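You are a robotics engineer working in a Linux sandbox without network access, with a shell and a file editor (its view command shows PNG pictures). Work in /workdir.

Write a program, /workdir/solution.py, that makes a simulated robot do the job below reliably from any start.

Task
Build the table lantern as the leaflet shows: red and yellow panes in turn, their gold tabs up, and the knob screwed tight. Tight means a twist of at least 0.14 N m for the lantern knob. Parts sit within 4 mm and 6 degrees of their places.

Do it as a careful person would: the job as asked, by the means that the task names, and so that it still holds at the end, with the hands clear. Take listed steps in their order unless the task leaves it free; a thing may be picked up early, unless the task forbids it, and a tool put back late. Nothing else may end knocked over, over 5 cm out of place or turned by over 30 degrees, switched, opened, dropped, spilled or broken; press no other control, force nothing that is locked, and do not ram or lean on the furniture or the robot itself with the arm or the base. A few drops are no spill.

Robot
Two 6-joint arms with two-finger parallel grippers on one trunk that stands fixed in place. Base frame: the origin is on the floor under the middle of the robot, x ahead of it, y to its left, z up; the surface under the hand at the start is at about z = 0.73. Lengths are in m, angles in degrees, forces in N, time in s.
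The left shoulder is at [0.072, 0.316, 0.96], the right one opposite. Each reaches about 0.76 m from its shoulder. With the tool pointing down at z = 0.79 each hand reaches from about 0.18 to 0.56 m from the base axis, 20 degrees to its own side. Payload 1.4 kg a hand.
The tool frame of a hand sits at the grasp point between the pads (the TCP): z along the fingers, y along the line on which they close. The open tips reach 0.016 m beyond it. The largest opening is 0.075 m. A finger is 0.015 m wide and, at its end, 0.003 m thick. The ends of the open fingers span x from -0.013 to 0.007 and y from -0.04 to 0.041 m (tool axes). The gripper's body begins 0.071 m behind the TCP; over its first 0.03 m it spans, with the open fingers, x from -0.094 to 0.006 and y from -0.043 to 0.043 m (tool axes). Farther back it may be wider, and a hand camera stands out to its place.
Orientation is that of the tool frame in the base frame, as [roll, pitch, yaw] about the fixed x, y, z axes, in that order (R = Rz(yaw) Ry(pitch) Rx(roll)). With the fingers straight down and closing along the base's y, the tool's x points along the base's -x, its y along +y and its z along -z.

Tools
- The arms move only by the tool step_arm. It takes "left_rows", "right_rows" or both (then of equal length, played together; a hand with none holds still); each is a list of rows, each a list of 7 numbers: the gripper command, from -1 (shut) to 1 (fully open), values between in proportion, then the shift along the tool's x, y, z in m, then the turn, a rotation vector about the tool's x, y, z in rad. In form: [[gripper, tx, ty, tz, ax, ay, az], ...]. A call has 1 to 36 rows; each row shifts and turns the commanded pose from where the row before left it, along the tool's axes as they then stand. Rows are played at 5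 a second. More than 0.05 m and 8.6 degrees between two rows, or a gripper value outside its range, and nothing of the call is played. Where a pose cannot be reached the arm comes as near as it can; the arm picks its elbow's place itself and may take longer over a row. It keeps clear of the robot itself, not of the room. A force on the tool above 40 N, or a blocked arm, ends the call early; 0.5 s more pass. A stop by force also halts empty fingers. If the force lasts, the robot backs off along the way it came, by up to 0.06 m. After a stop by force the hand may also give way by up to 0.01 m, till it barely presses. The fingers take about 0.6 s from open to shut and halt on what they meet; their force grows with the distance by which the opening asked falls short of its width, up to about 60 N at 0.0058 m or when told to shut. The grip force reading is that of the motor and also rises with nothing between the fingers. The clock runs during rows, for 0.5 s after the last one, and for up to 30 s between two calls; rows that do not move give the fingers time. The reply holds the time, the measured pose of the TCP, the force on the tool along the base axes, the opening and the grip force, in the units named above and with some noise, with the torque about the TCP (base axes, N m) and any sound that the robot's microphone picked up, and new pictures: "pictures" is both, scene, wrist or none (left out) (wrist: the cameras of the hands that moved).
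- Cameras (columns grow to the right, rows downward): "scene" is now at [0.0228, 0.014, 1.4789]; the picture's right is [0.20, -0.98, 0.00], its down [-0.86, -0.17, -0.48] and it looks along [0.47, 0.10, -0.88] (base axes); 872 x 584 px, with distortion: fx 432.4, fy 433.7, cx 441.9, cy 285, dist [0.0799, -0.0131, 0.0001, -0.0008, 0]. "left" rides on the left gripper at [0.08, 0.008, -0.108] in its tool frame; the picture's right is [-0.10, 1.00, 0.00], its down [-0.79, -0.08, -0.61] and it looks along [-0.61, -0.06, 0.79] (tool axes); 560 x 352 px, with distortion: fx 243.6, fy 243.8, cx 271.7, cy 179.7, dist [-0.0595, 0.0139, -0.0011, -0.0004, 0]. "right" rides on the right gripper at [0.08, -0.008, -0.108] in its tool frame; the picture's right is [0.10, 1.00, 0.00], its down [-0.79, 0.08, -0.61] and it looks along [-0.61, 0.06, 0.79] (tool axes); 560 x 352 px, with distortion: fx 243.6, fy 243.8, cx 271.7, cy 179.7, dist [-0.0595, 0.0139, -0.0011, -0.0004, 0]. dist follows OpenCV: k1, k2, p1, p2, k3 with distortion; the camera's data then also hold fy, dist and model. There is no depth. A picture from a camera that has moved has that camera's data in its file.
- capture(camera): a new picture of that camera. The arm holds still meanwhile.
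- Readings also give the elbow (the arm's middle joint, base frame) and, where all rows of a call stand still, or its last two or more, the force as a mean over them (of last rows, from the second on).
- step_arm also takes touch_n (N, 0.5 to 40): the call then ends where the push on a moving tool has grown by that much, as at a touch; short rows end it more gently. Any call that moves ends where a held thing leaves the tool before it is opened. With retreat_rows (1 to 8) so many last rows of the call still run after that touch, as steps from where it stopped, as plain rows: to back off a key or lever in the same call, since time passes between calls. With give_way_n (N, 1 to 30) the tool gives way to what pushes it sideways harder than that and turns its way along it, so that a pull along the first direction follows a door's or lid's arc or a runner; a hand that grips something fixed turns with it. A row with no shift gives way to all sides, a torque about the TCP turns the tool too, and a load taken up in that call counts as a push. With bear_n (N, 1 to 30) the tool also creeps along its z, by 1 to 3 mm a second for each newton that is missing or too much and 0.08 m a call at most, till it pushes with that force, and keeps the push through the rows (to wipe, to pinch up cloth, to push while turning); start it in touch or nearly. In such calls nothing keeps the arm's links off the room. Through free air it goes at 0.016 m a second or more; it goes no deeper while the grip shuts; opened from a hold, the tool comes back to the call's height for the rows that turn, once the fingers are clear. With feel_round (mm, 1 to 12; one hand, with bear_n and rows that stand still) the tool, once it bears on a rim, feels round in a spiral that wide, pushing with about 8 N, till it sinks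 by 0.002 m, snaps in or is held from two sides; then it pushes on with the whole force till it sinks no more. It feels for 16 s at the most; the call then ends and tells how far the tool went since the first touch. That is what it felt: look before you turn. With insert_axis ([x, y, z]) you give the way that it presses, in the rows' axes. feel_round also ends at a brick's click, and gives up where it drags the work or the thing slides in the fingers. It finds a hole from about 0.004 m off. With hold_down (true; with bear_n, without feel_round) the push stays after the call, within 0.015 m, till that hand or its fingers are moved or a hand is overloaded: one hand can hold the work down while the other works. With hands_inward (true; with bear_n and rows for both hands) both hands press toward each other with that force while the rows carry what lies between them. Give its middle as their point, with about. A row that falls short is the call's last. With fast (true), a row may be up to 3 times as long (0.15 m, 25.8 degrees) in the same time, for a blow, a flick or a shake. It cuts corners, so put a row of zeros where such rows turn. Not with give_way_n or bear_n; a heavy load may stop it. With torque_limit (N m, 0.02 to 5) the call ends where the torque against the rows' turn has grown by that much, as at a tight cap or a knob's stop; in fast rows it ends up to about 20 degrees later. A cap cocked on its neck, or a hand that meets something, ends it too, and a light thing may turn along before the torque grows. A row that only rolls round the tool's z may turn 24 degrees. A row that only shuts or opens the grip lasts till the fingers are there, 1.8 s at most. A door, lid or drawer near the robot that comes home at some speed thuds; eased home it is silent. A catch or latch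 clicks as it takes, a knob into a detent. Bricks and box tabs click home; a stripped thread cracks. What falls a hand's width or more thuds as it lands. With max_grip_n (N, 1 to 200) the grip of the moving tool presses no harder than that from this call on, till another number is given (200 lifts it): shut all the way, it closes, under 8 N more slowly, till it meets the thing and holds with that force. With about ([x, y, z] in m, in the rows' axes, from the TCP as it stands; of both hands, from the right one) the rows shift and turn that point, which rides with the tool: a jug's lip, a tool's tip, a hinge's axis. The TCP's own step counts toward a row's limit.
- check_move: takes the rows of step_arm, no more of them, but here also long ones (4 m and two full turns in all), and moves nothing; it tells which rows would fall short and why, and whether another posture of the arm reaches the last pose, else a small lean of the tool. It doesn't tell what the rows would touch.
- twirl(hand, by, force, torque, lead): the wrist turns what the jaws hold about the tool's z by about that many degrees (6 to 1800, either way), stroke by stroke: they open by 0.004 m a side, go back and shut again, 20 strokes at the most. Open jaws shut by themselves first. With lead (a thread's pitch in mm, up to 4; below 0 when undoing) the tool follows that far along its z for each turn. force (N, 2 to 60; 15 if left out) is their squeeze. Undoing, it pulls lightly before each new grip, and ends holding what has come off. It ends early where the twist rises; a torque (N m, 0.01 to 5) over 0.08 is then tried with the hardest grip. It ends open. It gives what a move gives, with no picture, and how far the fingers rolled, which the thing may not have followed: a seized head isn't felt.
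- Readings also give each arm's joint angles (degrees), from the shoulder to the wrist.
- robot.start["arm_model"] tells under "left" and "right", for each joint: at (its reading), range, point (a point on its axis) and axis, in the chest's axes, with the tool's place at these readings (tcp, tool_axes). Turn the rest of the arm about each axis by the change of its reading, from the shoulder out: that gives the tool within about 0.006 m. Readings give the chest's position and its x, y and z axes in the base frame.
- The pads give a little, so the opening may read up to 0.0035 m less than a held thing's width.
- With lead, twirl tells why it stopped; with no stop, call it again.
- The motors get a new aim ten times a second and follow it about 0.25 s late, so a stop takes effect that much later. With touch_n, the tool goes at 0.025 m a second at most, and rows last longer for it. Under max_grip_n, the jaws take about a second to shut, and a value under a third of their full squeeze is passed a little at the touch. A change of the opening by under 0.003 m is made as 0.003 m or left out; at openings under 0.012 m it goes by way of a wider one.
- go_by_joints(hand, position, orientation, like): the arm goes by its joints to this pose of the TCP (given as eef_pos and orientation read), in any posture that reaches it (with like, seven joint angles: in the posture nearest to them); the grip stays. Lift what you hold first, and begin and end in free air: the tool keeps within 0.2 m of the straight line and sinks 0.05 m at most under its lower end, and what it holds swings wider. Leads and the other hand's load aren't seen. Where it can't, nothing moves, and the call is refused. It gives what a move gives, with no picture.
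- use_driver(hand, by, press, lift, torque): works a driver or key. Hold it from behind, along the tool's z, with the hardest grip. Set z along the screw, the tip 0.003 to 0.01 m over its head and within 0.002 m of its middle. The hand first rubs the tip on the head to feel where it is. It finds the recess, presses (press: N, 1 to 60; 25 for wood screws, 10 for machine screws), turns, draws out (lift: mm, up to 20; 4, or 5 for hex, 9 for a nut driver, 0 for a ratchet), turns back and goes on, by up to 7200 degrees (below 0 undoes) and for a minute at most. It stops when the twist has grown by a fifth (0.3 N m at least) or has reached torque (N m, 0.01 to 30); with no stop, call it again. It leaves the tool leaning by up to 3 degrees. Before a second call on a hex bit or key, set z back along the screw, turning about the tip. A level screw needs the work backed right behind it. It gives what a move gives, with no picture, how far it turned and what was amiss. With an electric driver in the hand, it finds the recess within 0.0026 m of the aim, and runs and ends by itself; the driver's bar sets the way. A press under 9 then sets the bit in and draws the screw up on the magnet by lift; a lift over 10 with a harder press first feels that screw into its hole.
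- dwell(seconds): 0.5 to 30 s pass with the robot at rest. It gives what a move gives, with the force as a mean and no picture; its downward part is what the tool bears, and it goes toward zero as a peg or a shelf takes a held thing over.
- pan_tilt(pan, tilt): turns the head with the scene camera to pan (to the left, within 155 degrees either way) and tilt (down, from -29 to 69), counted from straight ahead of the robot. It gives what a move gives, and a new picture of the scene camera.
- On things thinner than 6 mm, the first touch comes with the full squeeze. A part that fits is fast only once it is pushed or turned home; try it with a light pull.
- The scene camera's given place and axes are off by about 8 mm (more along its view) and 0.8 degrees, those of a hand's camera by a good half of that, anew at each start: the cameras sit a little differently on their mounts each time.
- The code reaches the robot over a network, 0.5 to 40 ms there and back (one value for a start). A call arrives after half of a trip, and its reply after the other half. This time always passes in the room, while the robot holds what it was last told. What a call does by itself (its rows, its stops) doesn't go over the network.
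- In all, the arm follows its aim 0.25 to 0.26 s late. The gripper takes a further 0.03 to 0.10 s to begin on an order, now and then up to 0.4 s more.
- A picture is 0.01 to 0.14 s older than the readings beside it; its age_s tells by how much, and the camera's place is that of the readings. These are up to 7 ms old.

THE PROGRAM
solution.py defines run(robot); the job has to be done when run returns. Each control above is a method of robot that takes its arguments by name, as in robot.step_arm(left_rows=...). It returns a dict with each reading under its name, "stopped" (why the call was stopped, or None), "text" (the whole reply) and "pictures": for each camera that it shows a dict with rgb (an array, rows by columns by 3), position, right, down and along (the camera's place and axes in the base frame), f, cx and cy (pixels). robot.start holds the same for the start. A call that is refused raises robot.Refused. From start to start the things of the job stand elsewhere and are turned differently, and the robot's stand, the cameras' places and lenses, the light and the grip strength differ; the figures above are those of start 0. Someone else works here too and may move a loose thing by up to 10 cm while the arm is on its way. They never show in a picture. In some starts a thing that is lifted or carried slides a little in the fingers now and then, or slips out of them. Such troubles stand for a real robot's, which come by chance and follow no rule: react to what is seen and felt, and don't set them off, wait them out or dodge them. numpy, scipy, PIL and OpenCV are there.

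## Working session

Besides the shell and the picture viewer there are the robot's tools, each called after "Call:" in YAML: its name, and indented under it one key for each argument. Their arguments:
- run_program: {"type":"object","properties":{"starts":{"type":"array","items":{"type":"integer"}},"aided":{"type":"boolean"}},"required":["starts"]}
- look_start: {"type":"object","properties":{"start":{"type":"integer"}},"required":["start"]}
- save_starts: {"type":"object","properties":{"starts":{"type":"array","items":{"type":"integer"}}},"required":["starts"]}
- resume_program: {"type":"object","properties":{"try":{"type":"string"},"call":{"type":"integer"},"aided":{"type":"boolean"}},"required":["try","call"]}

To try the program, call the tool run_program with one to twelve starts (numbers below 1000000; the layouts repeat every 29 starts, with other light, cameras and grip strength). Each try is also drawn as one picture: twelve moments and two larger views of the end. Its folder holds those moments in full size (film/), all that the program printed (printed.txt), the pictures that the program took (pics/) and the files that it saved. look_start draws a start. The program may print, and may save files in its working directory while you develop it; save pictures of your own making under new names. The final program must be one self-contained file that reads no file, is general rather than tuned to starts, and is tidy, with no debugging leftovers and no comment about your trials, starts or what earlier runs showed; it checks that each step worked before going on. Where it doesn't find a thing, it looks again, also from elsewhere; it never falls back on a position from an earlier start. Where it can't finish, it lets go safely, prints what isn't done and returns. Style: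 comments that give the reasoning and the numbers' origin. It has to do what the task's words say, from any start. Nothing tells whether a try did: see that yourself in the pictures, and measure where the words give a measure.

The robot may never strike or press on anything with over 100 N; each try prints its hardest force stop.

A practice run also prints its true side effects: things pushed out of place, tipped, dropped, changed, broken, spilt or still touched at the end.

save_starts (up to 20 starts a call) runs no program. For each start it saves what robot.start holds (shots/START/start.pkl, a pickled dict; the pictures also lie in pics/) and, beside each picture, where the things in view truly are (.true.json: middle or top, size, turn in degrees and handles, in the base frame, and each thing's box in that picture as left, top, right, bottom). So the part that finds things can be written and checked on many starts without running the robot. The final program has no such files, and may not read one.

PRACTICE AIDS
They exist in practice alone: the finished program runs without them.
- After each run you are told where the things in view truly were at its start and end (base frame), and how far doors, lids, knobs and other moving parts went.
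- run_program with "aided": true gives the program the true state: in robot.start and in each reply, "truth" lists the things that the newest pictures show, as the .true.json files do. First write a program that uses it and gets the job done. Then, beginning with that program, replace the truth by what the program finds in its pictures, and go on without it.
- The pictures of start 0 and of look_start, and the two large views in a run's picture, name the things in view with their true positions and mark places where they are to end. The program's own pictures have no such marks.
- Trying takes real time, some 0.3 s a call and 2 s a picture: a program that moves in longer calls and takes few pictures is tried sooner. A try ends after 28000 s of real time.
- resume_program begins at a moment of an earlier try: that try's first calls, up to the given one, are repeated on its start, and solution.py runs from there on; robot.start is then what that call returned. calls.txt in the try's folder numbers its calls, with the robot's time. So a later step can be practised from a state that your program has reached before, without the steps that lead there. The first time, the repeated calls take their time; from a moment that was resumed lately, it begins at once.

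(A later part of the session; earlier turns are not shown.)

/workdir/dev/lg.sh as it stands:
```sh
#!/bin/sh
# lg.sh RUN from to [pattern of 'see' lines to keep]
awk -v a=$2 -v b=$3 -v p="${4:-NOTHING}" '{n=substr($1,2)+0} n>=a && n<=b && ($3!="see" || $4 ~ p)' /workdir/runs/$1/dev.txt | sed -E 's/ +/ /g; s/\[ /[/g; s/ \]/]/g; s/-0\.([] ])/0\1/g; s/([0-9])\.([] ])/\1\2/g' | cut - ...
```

```bash
cd /workdir && cat src/j_hands.py src/i_moves.py
```

```text
# ---------------------------------------------------------------- taking, fitting and setting down

# hold: the tool's pose in the part's frame; goal: which of the goals on offer.
Plan = namedtuple('Plan', 'arm grip hold goal')


class Hands(Moves):
    """Picks parts up and brings them into their seats or onto the table."""

    # The corners of the hand that come nearest to the table: fingertips, body, camera.
    KEEL = mm((6, 0, 15), (-7, 0, 15), (-94, 0, -65), (92, 0, -95), (111, 0, -120))
    LEAD_IN = 15 * MM       # a part is brought to this height over its first touch

    # ------------------------------------------------------------ choosing how

    def ease(self, arm, grip, poses, heights):
        """How well an arm can have each hold on a part at these poses and heights, in radians; -inf: not at all."""
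        tools = poses[..., None, :, :] @ grip.holds
        true = inv(arm.shift()) @ tools
        room = np.min([arm.linkage.room(arm.linkage.joints(backed(true, h)) - arm.errors[0]) for h in heights], axis=0)
        lowest = (tools[..., 2, :3] @ self.KEEL.T).min(axis=-1) + tools[..., 2, 3] + heights[0]
        able = (room > 2 * DEG) & (lowest > TABLE + 1.5 * MM) & (np.abs(tools[..., 2, 1]) < 0.6)
        lean = np.abs(np.arccos(-tools[..., 2, 2].clip(-1, 1)) - grip.tilt * DEG)
        return np.where(able, np.minimum(room, 15 * DEG) + 0.1 * room - 0.25 * lean, -np.inf)

    def ways(self, thing, T):
        """(arm, grip, ease of each hold) for taking a thing that stands at T (... x 4 x 4, all upright or all lying)."""
        grips = thing.kind.grips if T[..., 2, 2].mean() > 0.7 else thing.kind.side_grips
        return [(arm, grip, self.ease(arm, grip, T, (0, thing.kind.rise))) for arm in self.arms for grip in grips]

    def present_ways(self, thing):
        """The ways to take a thing as it stands now; a thing in the hand stays there."""
        if thing.parent in self.arms:
            return [(thing.parent, thing.parent.holding._replace(holds=inv(thing.T)[None]), np.array([20 * DEG]))]
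        return [(arm, grip._replace(holds=grip.holds[take > -np.inf]), take[take > -np.inf]) for arm, grip, take in self.ways(thing, thing.world())]

    def heights(self, thing):
        """The heights over its seat at which a part must be within reach."""
        joint = thing.kind.joint
        return np.linspace(joint.rest, joint.entry + self.LEAD_IN, 3)

    def prospect(self, ways, goals, heights):
        """The ease of the best way to one of the goals, by reach alone."""
        return np.max([np.minimum(take, self.ease(arm, grip, goals, heights).max(axis=-2)).max(axis=-1, initial=-np.inf)
                       for arm, grip, take in ways], axis=0)

    def choose(self, thing, goals, heights, worth=0):
        """The plan that leaves the joints most room and the hand clear at both ends, or None."""
        options = []
        for arm, grip, take in self.present_ways(thing):
            put = self.ease(arm, grip, goals, heights)
            merits = np.minimum(take, put) + 0.3 * (take + put) + np.reshape(worth, (-1, 1))
            # What has been tried in vain counts for less each time.
            for hold in [hold for tried, hold in thing.tries if tried is arm]:
                merits -= 8 * DEG * np.exp(-((grip.holds - hold)[:, :3, :3] ** 2).sum(axis=(1, 2)) / (20 * DEG) ** 2)
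            options += [(merits[goal, hold], Plan(arm, grip, grip.holds[hold], goal)) for goal, hold in np.argwhere(np.isfinite(merits))]
        points, rooms = self.fixtures(thing), {}

        def room(plan, T, heights):
            tool = T @ plan.hold
            key = (plan.arm, plan.grip.opening, heights[-1], (tool.round(3) + 0.0).tobytes())
            if key not in rooms:
                rooms[key] = min(self.clearance(plan.arm, plan.arm.joints_for(backed(tool, h)), points, plan.grip.opening, False)
                                 for h in heights)
            return rooms[key]

        # Up to 8 mm, each millimetre of room for the hand counts like a degree and a half of the joints'.
        best, best_merit = None, -np.inf
        for merit, plan in sorted(options, key=lambda option: -option[0]):
            if merit < best_merit or len(rooms) > 1200:
                break
            at_take = 8 * MM if thing.parent is plan.arm else room(plan, thing.world(), np.linspace(0, thing.kind.rise, 3))
            if at_take > 0.5 * MM:
                both = np.minimum([at_take, room(plan, goals[plan.goal], heights)], 8 * MM)
                merit -= 1.5 * DEG * (16 - both.sum() / MM)
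                if both.min() > 0.5 * MM and merit > best_merit:
                    best, best_merit = plan, merit
        return best

    def free_poses(self, thing, rest, step, turns):
        """Poses in which a thing can rest on the table clear of all others, with these headings."""
        corners = apply(rest, thing.shape.corners)
        places = self.grid(step, 0)
        poses = np.array([pose(place, turn * Z) for place in places[places[:, 0] < 0.62] for turn in turns])
        others = self.fixtures(thing)
        rim = corners[ConvexHull(corners[:, :2]).vertices]
        rim = np.vstack([rim, (rim + np.roll(rim, 1, axis=0)) / 2, rim / 2])
        rims = rim @ poses[:, :3, :3].transpose(0, 2, 1) + poses[:, None, :3, 3]
        clear = cKDTree(others[others[:, 2] < TABLE + 0.2, :2]).query(rims[..., :2], distance_upper_bound=0.02)[0].min(axis=1) > 15 * MM
        on_top = (np.abs(apply(inv(self.table), rims)[..., :2]) < TABLE_SIZE / 2 - 10 * MM).all(axis=(1, 2))
        return poses[clear & on_top] @ rest

    # ------------------------------------------------------------ doing it

    def marks(self):
        """The large things at rest, by which the cameras keep their bearings."""
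        return [thing for thing in self.things[:6] if thing.parent not in self.arms]

    def confirm(self, cameras, things):
        """Looks at the things and at the large ones around; one that is not there ends the step."""
        seen = self.look(cameras, [mark for mark in self.marks() if mark not in things] + things)
        for thing in things:
            if seen[thing] is False:
                raise Trouble('the %s is not where it was' % thing.name, thing)
        return seen

    def inspect(self, arm, things):
        """Looks with the hand's own camera, which cannot judge distance well, and with the two others across it."""
        return self.confirm([self.other(arm).camera, arm.camera, self.head], things)

    def post(self, arm, thing, hold, poses, heights):
        """Posts the other arm clear of this one's work at the poses, where it sees the last from the side."""
        stops = [raised(T, h) for T in poses for h in (0, heights[-1], 70 * MM)]
        busy = [body for T in stops for body in arm.bodies(arm.joints_for(T @ hold), 60 * MM) + [(thing.shape, T)]]
        target = poses[-1][:3, 3] + (heights[-1] + 0.01) * Z
        tips = thing.kind.joint.points if thing.kind.joint else TIP
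        wanted = [point for h in mm(-8, 5, 20) for point in apply(raised(poses[-1], heights[-1] + h), tips)]
        return self.watch(self.other(arm), target, 25 * DEG, yaw_of(poses[-1] @ hold), busy, wanted)

    def fetch(self, thing, plan, goal, heights):
        """Takes a thing, unless it is in the hand, and holds it over the goal, with the other hand looking on."""
        arm = plan.arm
        posted = self.post(arm, thing, plan.hold, [thing.world(), goal], heights)
        if not posted:
            self.park(self.other(arm))
        if thing.parent is not arm:
            self.take(thing, plan)
        self.travel(arm, raised(goal, heights[-1]) @ inv(thing.T))
        if not posted:
            self.post(arm, thing, plan.hold, [goal], heights)

    def take(self, thing, plan):
        arm, grip, hold, _ = plan
        holder = [thing.parent] if thing.parent else []
        thing.tries = thing.tries + [(arm, hold)]
        self.open_jaws(arm, grip.opening)
        self.travel(arm, backed(thing.world() @ hold, thing.kind.rise))
        # Many like pictures from afar share their errors, and leave the filter surer than it should be.
        self.belief.loosen(thing.block, 0.5 * thing.play)
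        seen = self.confirm([arm.camera], holder + [thing])[thing]
        self.line(arm, backed(thing.world() @ hold, 25 * MM))
        if not self.confirm([arm.camera], holder + [thing])[thing] and not seen:
            raise Trouble('the %s does not show clearly' % thing.name, thing)
        self.line(arm, thing.world() @ hold, 5 * MM)
        self.settle(arm, thing.world() @ hold, mm((0, -20, 8), (0, 20, 8)), 1.2 * MM)
        self.relax(arm)
        self.shut_jaws(arm, grip.squeeze)
        # The pads give about a millimetre.
        if abs(arm.gap + 1.2 * MM - grip.width) > 3 * MM:
            self.open_jaws(arm, grip.opening)
            raise Trouble('the fingers did not close on the %s' % thing.name, thing)
        rise = thing.kind.joint.entry + self.LEAD_IN if thing.parent in self.family(self.foot) else thing.kind.rise
        self.grasped(thing, plan)
        self.line(arm, (raised if holder else backed)(arm.world(), rise), 4 * MM)

    def grasped(self, thing, plan):
        """Notes that a thing is in the hand. The pads centre it and square it to themselves, but it may pivot between them."""
        arm, grip, hold, _ = plan
        thing.haunts = [(thing.parent, thing.T)] if thing.parent else []
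        arm.holding, arm.span, arm.weight = grip, arm.gap, thing.kind.weight
        # This frame has y across the pads and z along the thing.
        jaws = pose(apply(hold, PAD[:3, 3]), np.c_[np.cross(hold[:3, 1], Z), hold[:3, 1], Z])
        thing.pass_to(arm, doubt([.5, 4, .5], [4, 1.5, 4 if grip.flat else 1], jaws), doubt([3, 0, 3], [0, 7, 2 * (not grip.flat)], jaws))
        set_by_pads = [1, 3, 5][:2 + grip.flat]
        jacobian = np.zeros((len(set_by_pads), Belief.SIZE))
        jacobian[:, thing.block] = adjoint(inv(jaws))[set_by_pads]
        self.belief.learn(jacobian, -jacobian[:, thing.block] @ step_between(inv(hold), thing.T),
                          np.diag(spread(0.3, [.5, 0, .4])[set_by_pads] ** 2))

    def let_go(self, arm):
        """Opens the hand on a thing that already counts as resting, and lifts it clear."""
        arm.weight = 0.0
        self.relax(arm)
        self.open_jaws(arm, arm.holding.opening)
        self.line(arm, backed(arm.world(), 30 * MM), 5 * MM)
        self.back_off(arm)

    def put_down(self, thing, goal):
        arm = thing.parent
        self.inspect(arm, [thing])
        # Aimed a little under the table, the soft arm gives the load up to it.
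        self.line(arm, raised(goal, -1 * MM - 0.4 * MM * arm.weight) @ inv(thing.T), 3 * MM, free=False)
        thing.lay(pose([*thing.world()[:2, 3], goal[2, 3]], goal[:3, :3]), 3, 3)
        self.let_go(arm)
        self.inspect(arm, [thing])

    def sink(self, thing, base, seat):
        """Lowers a part toward its seat as long as it goes; True if it gets there.

        Pressed hard onto a rim, a leaning tool skids off. So each step asks for little more than the
        part has reached, and only the middle of a long way, where it is guided, is gone in strides.
        """
        arm, joint = thing.parent, thing.kind.joint

        def height():
            return (inv(base.world() @ seat) @ thing.world())[2, 3]

        push = 0.0
        while height() > joint.rest + 1 * MM:
            before = height()
            if before > joint.entry - 2 * MM:
                way = before - joint.entry + 4 * MM
                self.follow(arm, [arm.q + share * (way + push) * arm.stoop(thing.world()[:3, 3])[0] for share in (0.3, 0.6, 0.8, 1)])
                through = height() < joint.entry - 2 * MM
            else:
                way = min(np.clip(min(2 * (joint.entry - before), before - 16 * MM), 6 * MM, 40 * MM), before - joint.rest + 1.5 * MM)
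                self.line(arm, raised(base.world() @ seat, before - way - push) @ inv(thing.T), max(2 * MM, way / 8), free=False)
                through = height() < before - 0.4 * way
            # Friction alone may hold the arm up by 5 mm. So much more is only 1 to 2 N, and tells that from a rim.
            if push and not through:
                break
            push = 0.0 if through else 5 * MM
        return height() < joint.rest + 2.5 * MM

    def insert(self, thing, base, seat):
        """Brings a held part into its seat on the base, and lets go once the cameras see it there.

        Each joint that moves lands 0.3 degrees off, which is 2 mm at the tip. So the part is lined up on the arc
        that the shoulder alone will lower it along, and the other joints stand still until it has entered.
        """
        arm, joint = thing.parent, thing.kind.joint

        def aim(height):
            mouth = raised(base.world() @ seat, joint.entry - 0.5 * MM)
            change, way = arm.stoop(mouth[:3, 3])
            return arm.world(arm.joints_for(mouth @ inv(thing.T)) - height * change), way

        thing.haunts = thing.haunts[:1] + [(base, seat)]
        self.inspect(arm, [base, thing])
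        # The cameras are least sure along the hand's line of sight, so a miss is followed by tries along it.
        for offset in mm(0, 0, 1.3, -1.3, 2.5, -2.5):
            self.line(arm, aim(5 * MM)[0], 4 * MM)
            self.inspect(arm, [base, thing])
            T, way = aim(4 * MM)
            self.settle(arm, pose(offset * heading(yaw_of(T))) @ T, apply(thing.T, joint.points), joint.tolerance, way)
            for _ in range(2):
                if not self.sink(thing, base, seat):
                    break
                # A part that is pushed up in the fingers, or passes beside its seat, lets the hand sink all the same.
                self.inspect(arm, [base, thing])
                x, y, z = (inv(base.world() @ seat) @ thing.world())[:3, 3]
                if z < joint.rest + 2.5 * MM and np.hypot(x, y) < 6 * MM:
                    thing.seat(base, seat)
                    self.let_go(arm)
                    self.inspect(arm, [base, thing])
                    return
            self.belief.loosen(thing.block, 0.1 * thing.slip)
        raise Trouble('the %s does not go into its seat' % thing.name)


# ---------------------------------------------------------------- moving

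class Moves(Eyes):
    """Brings the hands to true poses, through friction and sag, and clear of all that is known."""

    # Folded over its own base, an arm hides nothing from the head and keeps off the furniture beside it.
    PARK = np.array([45, -40, 115, 80, 0, 0]) * DEG

    def note(self, arm, reply, path=()):
        """Takes in the readings after a move along a path of joint angles."""
        for each in self.arms:
            q = each.linkage.joints(read_pose(reply, each.side))
            each.moved([*path[:-1], q] if each is arm else [q])
            each.gap, each.twist = reply[each.side + '_finger_gap'], reply[each.side + '_wrist_torque'][2]
< truncated lines 267-275 >
...       rows = []
        for T in arm.linkage.tool(np.array(aims)):
            way = step_between(arm.command, T)
            for left in range(int(max(np.linalg.norm(way[:3]) / 0.048, np.linalg.norm(way[3:]) / (8.4 * DEG))) + 1, 0, -1):
                step = (step_between(arm.command, T) / left).round(4)       # as the robot reads it, lest the sums drift apart
                rows.append([float(arm.grip), *step.tolist()])
                arm.command = nudge(arm.command, step)
        for first in range(0, len(rows), 36):
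            reply = self.robot.step_arm(**{arm.side + '_rows': rows[first:first + 36]}, **options)
            if reply['stopped'] or 'out of reach' in reply['text']:
                self.note(arm, reply)
                raise Trouble(reply['stopped'] or 'the %s arm fell short' % arm.side)
        self.note(arm, reply, path)

    def follow(self, arm, path):
        """Leads the joints along a list of readings, each by as much as friction and load hold it back.

        A joint that is to stay is aimed at the middle of its friction, where it does not creep.
        Returns how far each joint fell short, and how far it last ran one way.
        """
        anchor, aims, run = arm.q, [], np.zeros(6)
        for q in path:
            step = np.where(np.abs(q - anchor) > 0.07 * DEG, q - anchor, 0)
            run = np.where(step * run < 0, 0, run) + step
            anchor = anchor + step
            lead = np.where(run > 0, arm.lead[1], np.where(run < 0, arm.lead[0], arm.lead.mean(axis=0)))
            lead = lead * (1 - np.array([.5, 0, .4, .6, .4, .4]) * np.exp(-np.abs(run) / (0.25 * DEG)))     # tiny moves meet less of it
            aims.append(np.clip(anchor + lead * arm.friction(q) + arm.weight * arm.sag(q), Linkage.LOW, Linkage.HIGH))
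        self.play(arm, aims + aims[-1:], path)
        return anchor - arm.q, run

    @staticmethod
    def adapt(arm, short, run):
        """Learns from how far the joints fell short after a move through free air."""
        for way, moved in enumerate([run < -1 * DEG, run > 1 * DEG]):
            arm.lead[way] += 0.2 * np.clip(short, -0.4 * DEG, 0.4 * DEG) * moved

    def trace(self, arm, poses):
        """Moves the tool through true poses, of which the first is about the present one."""
        path = arm.joints_for(poses)
        if arm.linkage.room(path[1:]).min() < -1 * DEG:
            raise Trouble('out of reach of the %s arm' % arm.side)
        travel = np.where(np.abs(path[-1] - arm.q) > 0.1 * DEG, np.sign(path[-1] - path[-2]), arm.travel)
        return self.follow(arm, list(arm.joints_for(poses[1:], travel)))

    def line(self, arm, T, pace=10 * MM, free=True):
        """Moves the tool straight to a true pose, by `pace` a row; not free: it may bear on something."""
        start = arm.world()
        way = gap_between(start, T)
        count = int(max(np.linalg.norm(way[:3]) / pace, np.linalg.norm(way[3:]) / (3 * DEG))) + 1
        outcome = self.trace(arm, np.array([pose(start[:3, 3] + share * way[:3], rot(share * way[3:]) @ start[:3, :3])
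                                            for share in np.arange(count + 1) / count]))
        if free:
            self.adapt(arm, *outcome)

    def settle(self, arm, T, points, tolerance, slack=Z):
        """Corrects until points that ride on the tool stand where pose T would put them, less exactly along `slack`.

        A joint that is moved comes to rest some 0.15 degrees off at random, so each correction
        uses only those joints that gain more than they spoil.
        """
        weights, damping, extra = np.eye(3) - 0.7 * np.outer(slack, slack), 0.06 ** 2 * len(points), np.zeros(6)
        for attempt in range(12):
            now = apply(arm.world(), points)
            miss = ((apply(T, points) - now) @ weights).ravel()
            if np.abs(miss).max() < tolerance * (1 + 0.08 * attempt):
                return
            _, pivots, axes = arm.linkage.frames(arm.q)
            levers = (np.cross(axes[:, None], now - pivots[:, None]) @ weights).reshape(6, -1).T
            options = []
            for used in list(itertools.product([0, 1], repeat=6))[1:]:
                A = levers * used
                step = np.linalg.solve(A.T @ A + damping * np.eye(6), A.T @ miss)
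                options.append((np.sum((miss - A @ step) ** 2) + np.sum((0.1 * DEG * A) ** 2) + damping * step @ step, step))
            step = min(options, key=lambda option: option[0])[1]
            sense = np.sign(step)
            step = step + arm.bent(arm.q) - arm.bent(arm.q, np.where(sense, sense, arm.travel))
            step += sense * 0.07 * DEG * (np.abs(step) < 0.07 * DEG)
            before, extra = arm.q, extra * (extra * sense > 0)
            self.follow(arm, [before + step + extra])
            # A joint that stuck is asked for more the next time.
            extra = np.where(np.abs(arm.q - before) < 0.3 * np.abs(step), extra + 0.15 * DEG * sense, 0)

    def relax(self, arm):
        """Takes the strain off the joints where they stand."""
        self.follow(arm, [arm.q])

    def open_jaws(self, arm, opening):
        grip = 2 * opening / JAW_SPAN - 1
        if grip != arm.grip:
            arm.grip = grip
            self.play(arm, [arm.linkage.joints(arm.command)] * 2)

    def shut_jaws(self, arm, squeeze):
        arm.grip = -1.0
        self.play(arm, [arm.linkage.joints(arm.command)] * 3, max_grip_n=squeeze)

    def sync(self, arm):
        """Makes the robot's commanded pose the present one, which rows then count from."""
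        T = arm.linkage.tool(arm.q)
        place, angles = T[:3, 3].round(4), Rotation.from_matrix(T[:3, :3]).as_euler('xyz', degrees=True).round(1)
        reply = self.robot.go_by_joints(hand=arm.side, position=place.tolist(), orientation=angles.tolist())
        arm.command = euler_pose(place, angles)
        self.note(arm, reply)

    # ------------------------------------------------------------ finding a way

    def fixtures(self, skip=None):
        """Points on the robot's trunk and on all things at rest."""
        return np.vstack([apply(self.trunk(), self.TRUNK.skin), self.skins([thing for thing in self.known() if thing.parent not in self.arms and thing is not skip])])

    def obstacles(self, arm):
        """Points on all that this arm must not touch."""
        other = self.other(arm)
        return np.vstack([self.fixtures(), self.skins([thing for thing in self.things if thing.parent is other])]
                         + [apply(T, shape.skin) for shape, T in other.bodies()])

    def clearance(self, arm, q, points, gap=None, laden=True):
        """Distance of the arm and its load from the points, the table and the furniture beside it, up to 60 mm."""
        bodies, thing, least = arm.bodies(q, gap), self.held(arm), 60 * MM
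        if q[2] > 120 * DEG:
            # Folded so far, the hand nears its own upper arm. That distance is exact, and the robot stops at 5 mm.
            upper, at = bodies[2]
            own = min(upper.distance(apply(inv(at) @ T, shape.skin[::3])).min() for shape, T in bodies[:2]) - 8 * MM
            least = least if own > 0 else own
        if thing and laden:
            load = bodies[0][1] @ thing.T
            least = min(least, *(shape.distance(apply(inv(T) @ load, thing.shape.skin)).min() for shape, T in bodies[2:4]))
            bodies.append((thing.shape, load))
        for shape, T in bodies:
            corners = apply(T, shape.corners)
            low, high = corners.min(axis=0), corners.max(axis=0)
            beside = TABLE_SIZE[1] / 2 + 0.1 - np.abs(corners[:, 1] - self.table[1, 3]).max()
            least = min(least, low[2] - TABLE, beside)
            near = points[((points > low - least) & (points < high + least)).all(axis=1)]
            if len(near):
                least = min(least, shape.distance(apply(inv(T), near)).min())
        return least

    @staticmethod
    def between(arm, a, b):
        """Readings from a to b, at most 25 mm and 5 degrees apart at the tool."""
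        T = arm.linkage.tool(np.linspace(a, b, 21))
        turns = Rotation.from_matrix(T[1:, :3, :3] @ T[:-1, :3, :3].transpose(0, 2, 1)).magnitude()
        count = 20 * max(np.linalg.norm(np.diff(T[:, :3, 3], axis=0), axis=1).max() / (25 * MM), turns.max() / (5 * DEG))
        return list(np.linspace(a, b, int(count) + 2)[1:])

    def route(self, arm, goal):
        """Readings that lead to the goal clear of everything: straight in the joints, or by raised poses."""
        points, ends = self.obstacles(arm), [arm.q, goal]
        margins = [(self.clearance(arm, q, points) - 2 * MM, arm.world(q)[:3, 3]) for q in ends]

        def free(a, b):
            # On the move the tool is up to 15 mm off its way; near the ends the way may be as tight as they are.
            for q in self.between(arm, a, b):
                here = arm.world(q)[:3, 3]
                needed = min(22 * MM, *(margin + 0.1 * np.linalg.norm(here - place) for margin, place in margins))
                if self.clearance(arm, q, points) < needed:
                    return False
            return True

        # Chains of stops grow from both ends in turn, upward at first and ever more at random, until two meet.
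        random, trees = np.random.default_rng(0), [[[q]] for q in ends]
        for attempt in range(300):
            side = attempt % 2
            chain = trees[side][-1]
            for other in sorted(trees[1 - side], key=len)[:4]:
                if free(chain[-1], other[-1]):
                    stops = (other + chain[::-1]) if side else (chain + other[::-1])
                    return [q for a, b in zip(stops, stops[1:]) for q in self.between(arm, a, b) + [b]]
            tree, wild = trees[1 - side], min(1, attempt / 12)
            for _ in range(30):
                chain = tree[random.integers(len(tree))]
                T = arm.world(chain[-1])
                T = pose(T[:3, 3] + random.uniform(0.02, 0.1) * Z + wild * (random.normal(0, 0.04, 3) - 0.02 * X),
                         rot(wild * random.normal(0, 0.15, 3)) @ T[:3, :3])
                q = arm.joints_for(T)
                if arm.linkage.room(q) > 2 * DEG and T[2, 3] < 1.25 and free(chain[-1], q):
                    tree.append(chain + [q])
                    break
        raise Trouble('no free way for the %s arm' % arm.side)

    def travel(self, arm, T):
        q = arm.joints_for(T)
        if arm.linkage.room(q) < -1 * DEG:
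            raise Trouble('out of reach of the %s arm' % arm.side)
        self.adapt(arm, *self.follow(arm, self.route(arm, q)))

    def back_off(self, arm):
        """Lifts the hand straight up, as far as it can, until it and its load are clear of the parts."""
        points = self.fixtures()
        for _ in range(7):
            T = raised(arm.world(), 30 * MM)
            gains = self.clearance(arm, arm.q, points) < 12 * MM and T[2, 3] < 1.08
            if gains and arm.linkage.room(arm.joints_for(T)) > 0:
                self.line(arm, T, 5 * MM, free=False)

    def park(self, arm):
        """Folds the arm away, though less far if its load needs the room."""
        points = self.obstacles(arm)
        options = [self.PARK * [np.sign(arm.linkage.base[1]), 1, 1, 1, 1, 1] + ahead * DEG * np.array([0, 1, -.7, -.3, 0, 0]) for ahead in (0, 15, 30, 45)]
        q = max(options, key=lambda q: min(self.clearance(arm, q, points), 30 * MM))
        if np.abs(arm.q - q).max() > 3 * DEG:
            self.follow(arm, self.route(arm, q))

    # ------------------------------------------------------------ posting a hand's camera

    def watch(self, arm, target, dip, across=None, busy=(), wanted=()):
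        """Posts an idle arm where its camera sees a place from about `dip` above; False if it cannot.

        across: a heading that the line of sight should cross; busy: (shape, pose) pairs to keep clear of;
        wanted: points that should not be hidden.
        """
        tools = [arm.world()]
        for facing, slope, distance in itertools.product(AROUND, (-25, -15, -5, 5, 15), np.arange(0.23, 0.5, 0.05)):
            down = dip + slope * DEG
            sight = np.cos(down) * heading(facing * DEG) - np.sin(down) * Z
            # The camera sees past the fingers best some 18 degrees off the tool's axis.
            tools.append(grasp(target - distance * sight, facing * DEG, 72 * DEG - down) @ pose(-arm.mount[:3, 3]))
        tools = np.array(tools)
        q, cameras = arm.joints_for(tools), tools @ arm.mount
        sights = target - cameras[:, :3, 3]
        # Near is sharp; the elbow should stay over the robot's own platform; staying put saves a move.
        merits = -2 * np.abs(np.linalg.norm(sights, axis=1) - 0.27) - 0.7 * np.abs(np.arcsin(-unit(sights)[:, 2]) - dip)
        merits -= 0.3 * np.maximum(np.sign(arm.linkage.base[1]) * q[:, 0], 0) + 0.3 * np.maximum(-q[:, 1], 0)
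        if across is not None:
            merits += np.abs(np.sin(np.arctan2(sights[:, 1], sights[:, 0]) - across))
        x, y, z = apply(inv(cameras[0]), target)
        merits[0] += 0.12 if abs(x) < 0.35 * z and -0.55 * z < y < -0.1 * z and z < 0.5 else -np.inf
        merits[arm.linkage.room(q) < 3 * DEG] = -np.inf
        points, work = self.obstacles(arm), np.vstack([np.zeros((1, 3))] + [apply(T, shape.skin) for shape, T in busy])
        screens = Group([(thing.shape, thing.world()) for thing in self.known() if thing.parent not in self.arms] + [(self.TRUNK, self.trunk())])
        best, best_merit = None, -np.inf
        for each in np.argsort(-merits):
            if merits[each] <= best_merit:
                break
            # What stands within a hand's breadth of the target belongs to the view.
            blocked, *hidden = screens.hides(np.array([target - 0.13 * unit(sights[each]), *wanted]), cameras[each, :3, 3], 3 * MM)
            merit = merits[each] - 0.6 * sum(hidden) / max(len(hidden), 1)
            if not blocked and merit > best_merit:
                # The other arm gets a wider berth than things at rest; an arm that stays put is surer of its place.
                room = min(self.clearance(arm, q[each], points, JAW_SPAN) + 15 * MM, self.clearance(arm, q[each], work, JAW_SPAN))
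                if room > (40 if each else 33) * MM:
                    best, best_merit = each, merit
        if best is None:
            return False
        if best:
            self.travel(arm, tools[best])
        self.open_jaws(arm, JAW_SPAN)
        return True

    def peer(self, target, dip=55 * DEG, across=None):
        """Looks down on a place with the nearest idle hand that can, and checks all that shows."""
        for arm in sorted(self.arms, key=lambda arm: np.linalg.norm(arm.linkage.base - target)):
            if not self.held(arm) and self.watch(arm, target, dip, across):
                view = self.picture(arm.camera)
                self.survey(view, arm.camera)
                return view, arm.camera
        return None
```

```bash
cd /workdir && export OMP_NUM_THREADS=1 OPENBLAS_NUM_THREADS=1 && cat dev/ov.py && S=2 python3 dev/ov.py 033_start64 128 93 && W=210 dev/lg.sh 033_start64 135 192 'stand' | cut -c1-160
```

```text
# overlay of the observations of a run: python3 dev/ov.py RUN N... -> view/ov.png  (S=scale, RAW=1 no overlay, PRE=1 forecasts, C=cols)
import sys; sys.path.insert(0,'/workdir/dev')
from lib import *
def rundir(r): return sorted(glob.glob('/workdir/runs/'+r+('' if '_' in r else '*')))[0]
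def pics_of(run):
    log=pickle.load(open(run+'/log.pkl','rb')); files=sorted(glob.glob(run+'/pics/*.png'),key=lambda f:int(os.path.basename(f).split('_')[0]))
    out={}
    byc={c:[f for f in files if f.endswith('_'+c+'.png') and not os.path.basename(f).startswith('000')] for c in ('left','right','scene')}
    seq={c:[] for c in byc}
    for name,kw,r in log[1:]:
        for c,p in (r.get('pictures') or {}).items(): seq[c].append((r.get('_n'),p))
    for c in byc:
        for (n,p),f in zip(seq[c][::-1],byc[c][::-1]): out[n]=(f,p)
    return out
def view_of(f,p): return View({**p,'rgb':cv2.imread(f)[...,::-1]})
if __name__=='__main__':
    run=rundir(sys.argv[1]); P=pics_of(run); obs=pickle.load(open(run+'/obs.pkl','rb'))
    ims=[]; s=float(os.environ.get('S',1.5))
    for n in map(int,sys.argv[2:]):
        v=view_of(*P[n]); last={}
        for o in obs:
            if o['n']==n and (len(o['names'])==1 and not o['finding'] or os.environ.get('ALL')):
                for nm,rel in zip(o['names'],o['rel']): last[nm]=o['T0' if os.environ.get('PRE') else 'T']@rel
        items=[] if os.environ.get('RAW') else [(KINDS[k.rstrip('0123456789')].shape,T) for k,T in last.items()]
        box=eval(os.environ.get('BOX','None'))
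        ims.append(draw(v,items,box=box,s=s,flip='scene' not in P[n][0]))
    mont(ims,int(os.environ.get('C',2 if len(ims)>1 else 1)),'/workdir/view/ov.png',labels=sys.argv[2:])
[135 359s] < watch True q [51 18 119 -13 -8 -5] d 0.27
[135 359s] > take post4 plan(left w16)
[138 363s] see stand None l#138 0.38/455 l#138 0.37/433 d [0 0 0 0 0 0] 
[139 365s] line to [236.5 316.8 874.1] miss [0.5 -0.4 0.6 -0.1 0.1 0] F [1 1 2] w 0.0 gap 32.4
[140 365s] see stand None l#140 0.44/707 l#140 0.44/706 d [0 0 0 0 0 0] 
[141 367s] line to [236.7 316.7 849.1] miss [-0.5 -0.5 -0.6 -0.2 -0.3 0.4] F [0 0 2] w 0.0 gap 32.4
[141 367s] settle [0.5 0.5 0.6] -> [0.5 0.5 0.6] max 0.6 in 0
[143 370s] shut 60 gap 14.4
[144 374s] line to [236.3 316.3 918.7] miss [0.9 -0.1 -0.3 0 0.1 -0.1] F [1 0 -4] w 0.3 gap 14.4
[145 381s] > insert post4 foot [85 0 26.5] yaw 135.0 tilt 0.0
[148 381s] see stand True r#146 0.52/571 s#148 0.41/436 r#146 0.56/561 s#148 0.41/440 d [0 0 0 0 0 0.1] 
[149 384s] line to [430.3 189.7 872.1] miss [0.6 -0.1 -0.5 0 0 0.1] F [0 0 1] w 0.3 gap 14.4
[152 384s] see stand True r#150 0.53/568 s#152 0.39/428 r#150 0.55/560 s#152 0.40/429 d [0 0 0 0 0 0] 
[152 384s] settle [-0.3 0.7 -0.4] -> [-0.3 0.7 -0.4] max 0.7 in 0
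[152 384s] > sink post4 foot [85 0 26.5] yaw 135.0 tilt 0.0
[154 389s] line to [429 190.1 859.4] miss [0.5 -0.2 0.4 0 -0.2 -0.1] F [1 0 2] w 0.3 gap 14.4
[155 390s] line to [429 190.1 853.8] miss [0.4 -0.2 0.9 0 -0.3 0.1] F [0 0 3] w 0.3 gap 14.4
[155 390s] < sink True rel [-0.9 0 0.3 0 0.3 0.1]
[158 390s] see stand True r#156 0.55/563 s#158 0.43/410 r#156 0.58/557 s#158 0.41/409 d [0 0 0 0 0 0] 
[158 390s] > let_go left
[161 396s] line to [429.2 189.7 885.2] miss [-0.1 0 -1.8 0 0.1 0] F [0 0 -3] w 0.0 gap 31.6
[162 398s] line to [429.1 189.7 913.4] miss [-0.6 0 -1.4 0 0.1 0] F [0 0 -3] w 0.0 gap 31.6
[163 400s] line to [428.4 189.8 942] miss [-0.9 0.5 -0.7 0 -0.1 0.1] F [-3 0 -3] w 0.0 gap 31.6
[166 400s] see stand None r#164 0.49/562 s#166 0.37/489 r#164 0.50/559 s#166 0.37/489 d [0 0 0 0 0 0] 
[166 400s] < insert None rel [-0.1 0 0 -0.1 -0.2 0]
[166 400s] CHECKPOINT 166 cpu 117
[166 400s] > add_one [post0 post1 post2 post3 post4 post5]
[167 400s] see stand None s#167 0.38/490 s#167 0.37/481 d [0 0 0 0 0 0] 
[167 400s] > watch right [353.7 64.7 794.6] 0.4363 2.312 [] []
[168 405s] < watch True q [74 -8 129 23 27 37] d 0.32
[168 405s] > take post2 plan(left w16)
[170 411s] see stand False l#170 0.23/319 l#170 0.31/297 d [0 0 0 0 0 0] 
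[170 411s] TROUBLE in take the stand is not where it was
[170 411s] > take_stock stand
[170 411s] > withdraw
[172 413s] > park right
[173 420s] > park left
[175 423s] see stand None s#175 0.38/499 s#175 0.37/491 d [0 0 0 0 0 0] 
[175 423s] > find . scene stand
[175 423s] < find False [272.6 370.4 730] yaw -98.9 tilt 0.0
[175 423s] > add_one [post0 post1 post2 post3 post4 post5]
[176 423s] > find . scene stand
[176 423s] < find False [272.6 370.4 730] yaw -98.9 tilt 0.0
[176 423s] > peer [221.4 431.9 730]
[176 423s] > watch left [221.4 431.9 730] 0.9599 None
[178 435s] < watch True q [16 -9 136 54 -24 -105] d 0.29
[179 435s] > find . left stand
[179 435s] < find False [272.6 370.4 730] yaw -98.9 tilt 0.0
[179 435s] > peer [421.4 431.3 730]
[179 435s] > watch left [421.4 431.3 730] 0.9599 None
[180 441s] < watch True q [6 21 103 49 -24 -84] d 0.29
[181 441s] > find . left stand
[181 441s] < find True [257.1 308.8 730] yaw -97.0 tilt 0.0
[181 441s] > watch right [353.7 64.8 794.6] 0.4363 2.312 [] []
[182 450s] < watch True q [74 -9 129 23 27 37] d 0.33
[182 450s] > take post2 plan(left w16)
[185 455s] see stand None l#185 0.41/481 l#185 0.43/479 d [0 0 0 0 0 0] 
[185 455s] TROUBLE in take the post is not where it was
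[185 455s] > take_stock post2
[185 455s] > withdraw
[187 456s] > park right
[188 463s] > park left
[190 466s] see stand None s#190 0.35/404 s#190 0.40/390 d [0 0 0 0 0 0] 
[190 466s] > find . scene stand
[190 466s] < find True [232.2 340 730] yaw -7.7 tilt 0.0
[190 466s] see stand True s#190 0.73/311 s#190 0.71/307 d [0.2 0.1 0 0 0 0.1] 
[190 466s] > find . scene post2
[190 466s] < find False [228.6 313 749.9] yaw -7.7 tilt 0.3
[190 466s] > add_one [post0 post1 post2 post3 post4 post5]
[191 466s] see stand True s#191 0.73/312 s#191 0.73/308 d [0.1 0 0 0 0 0] 
[191 466s] > find . scene post2
[191 466s] < find False [228.6 313 749.9] yaw -7.7 tilt 0.3
[191 466s] > peer [220.9 231.9 730]
[191 466s] > watch left [220.9 231.9 730] 0.9599 None
```

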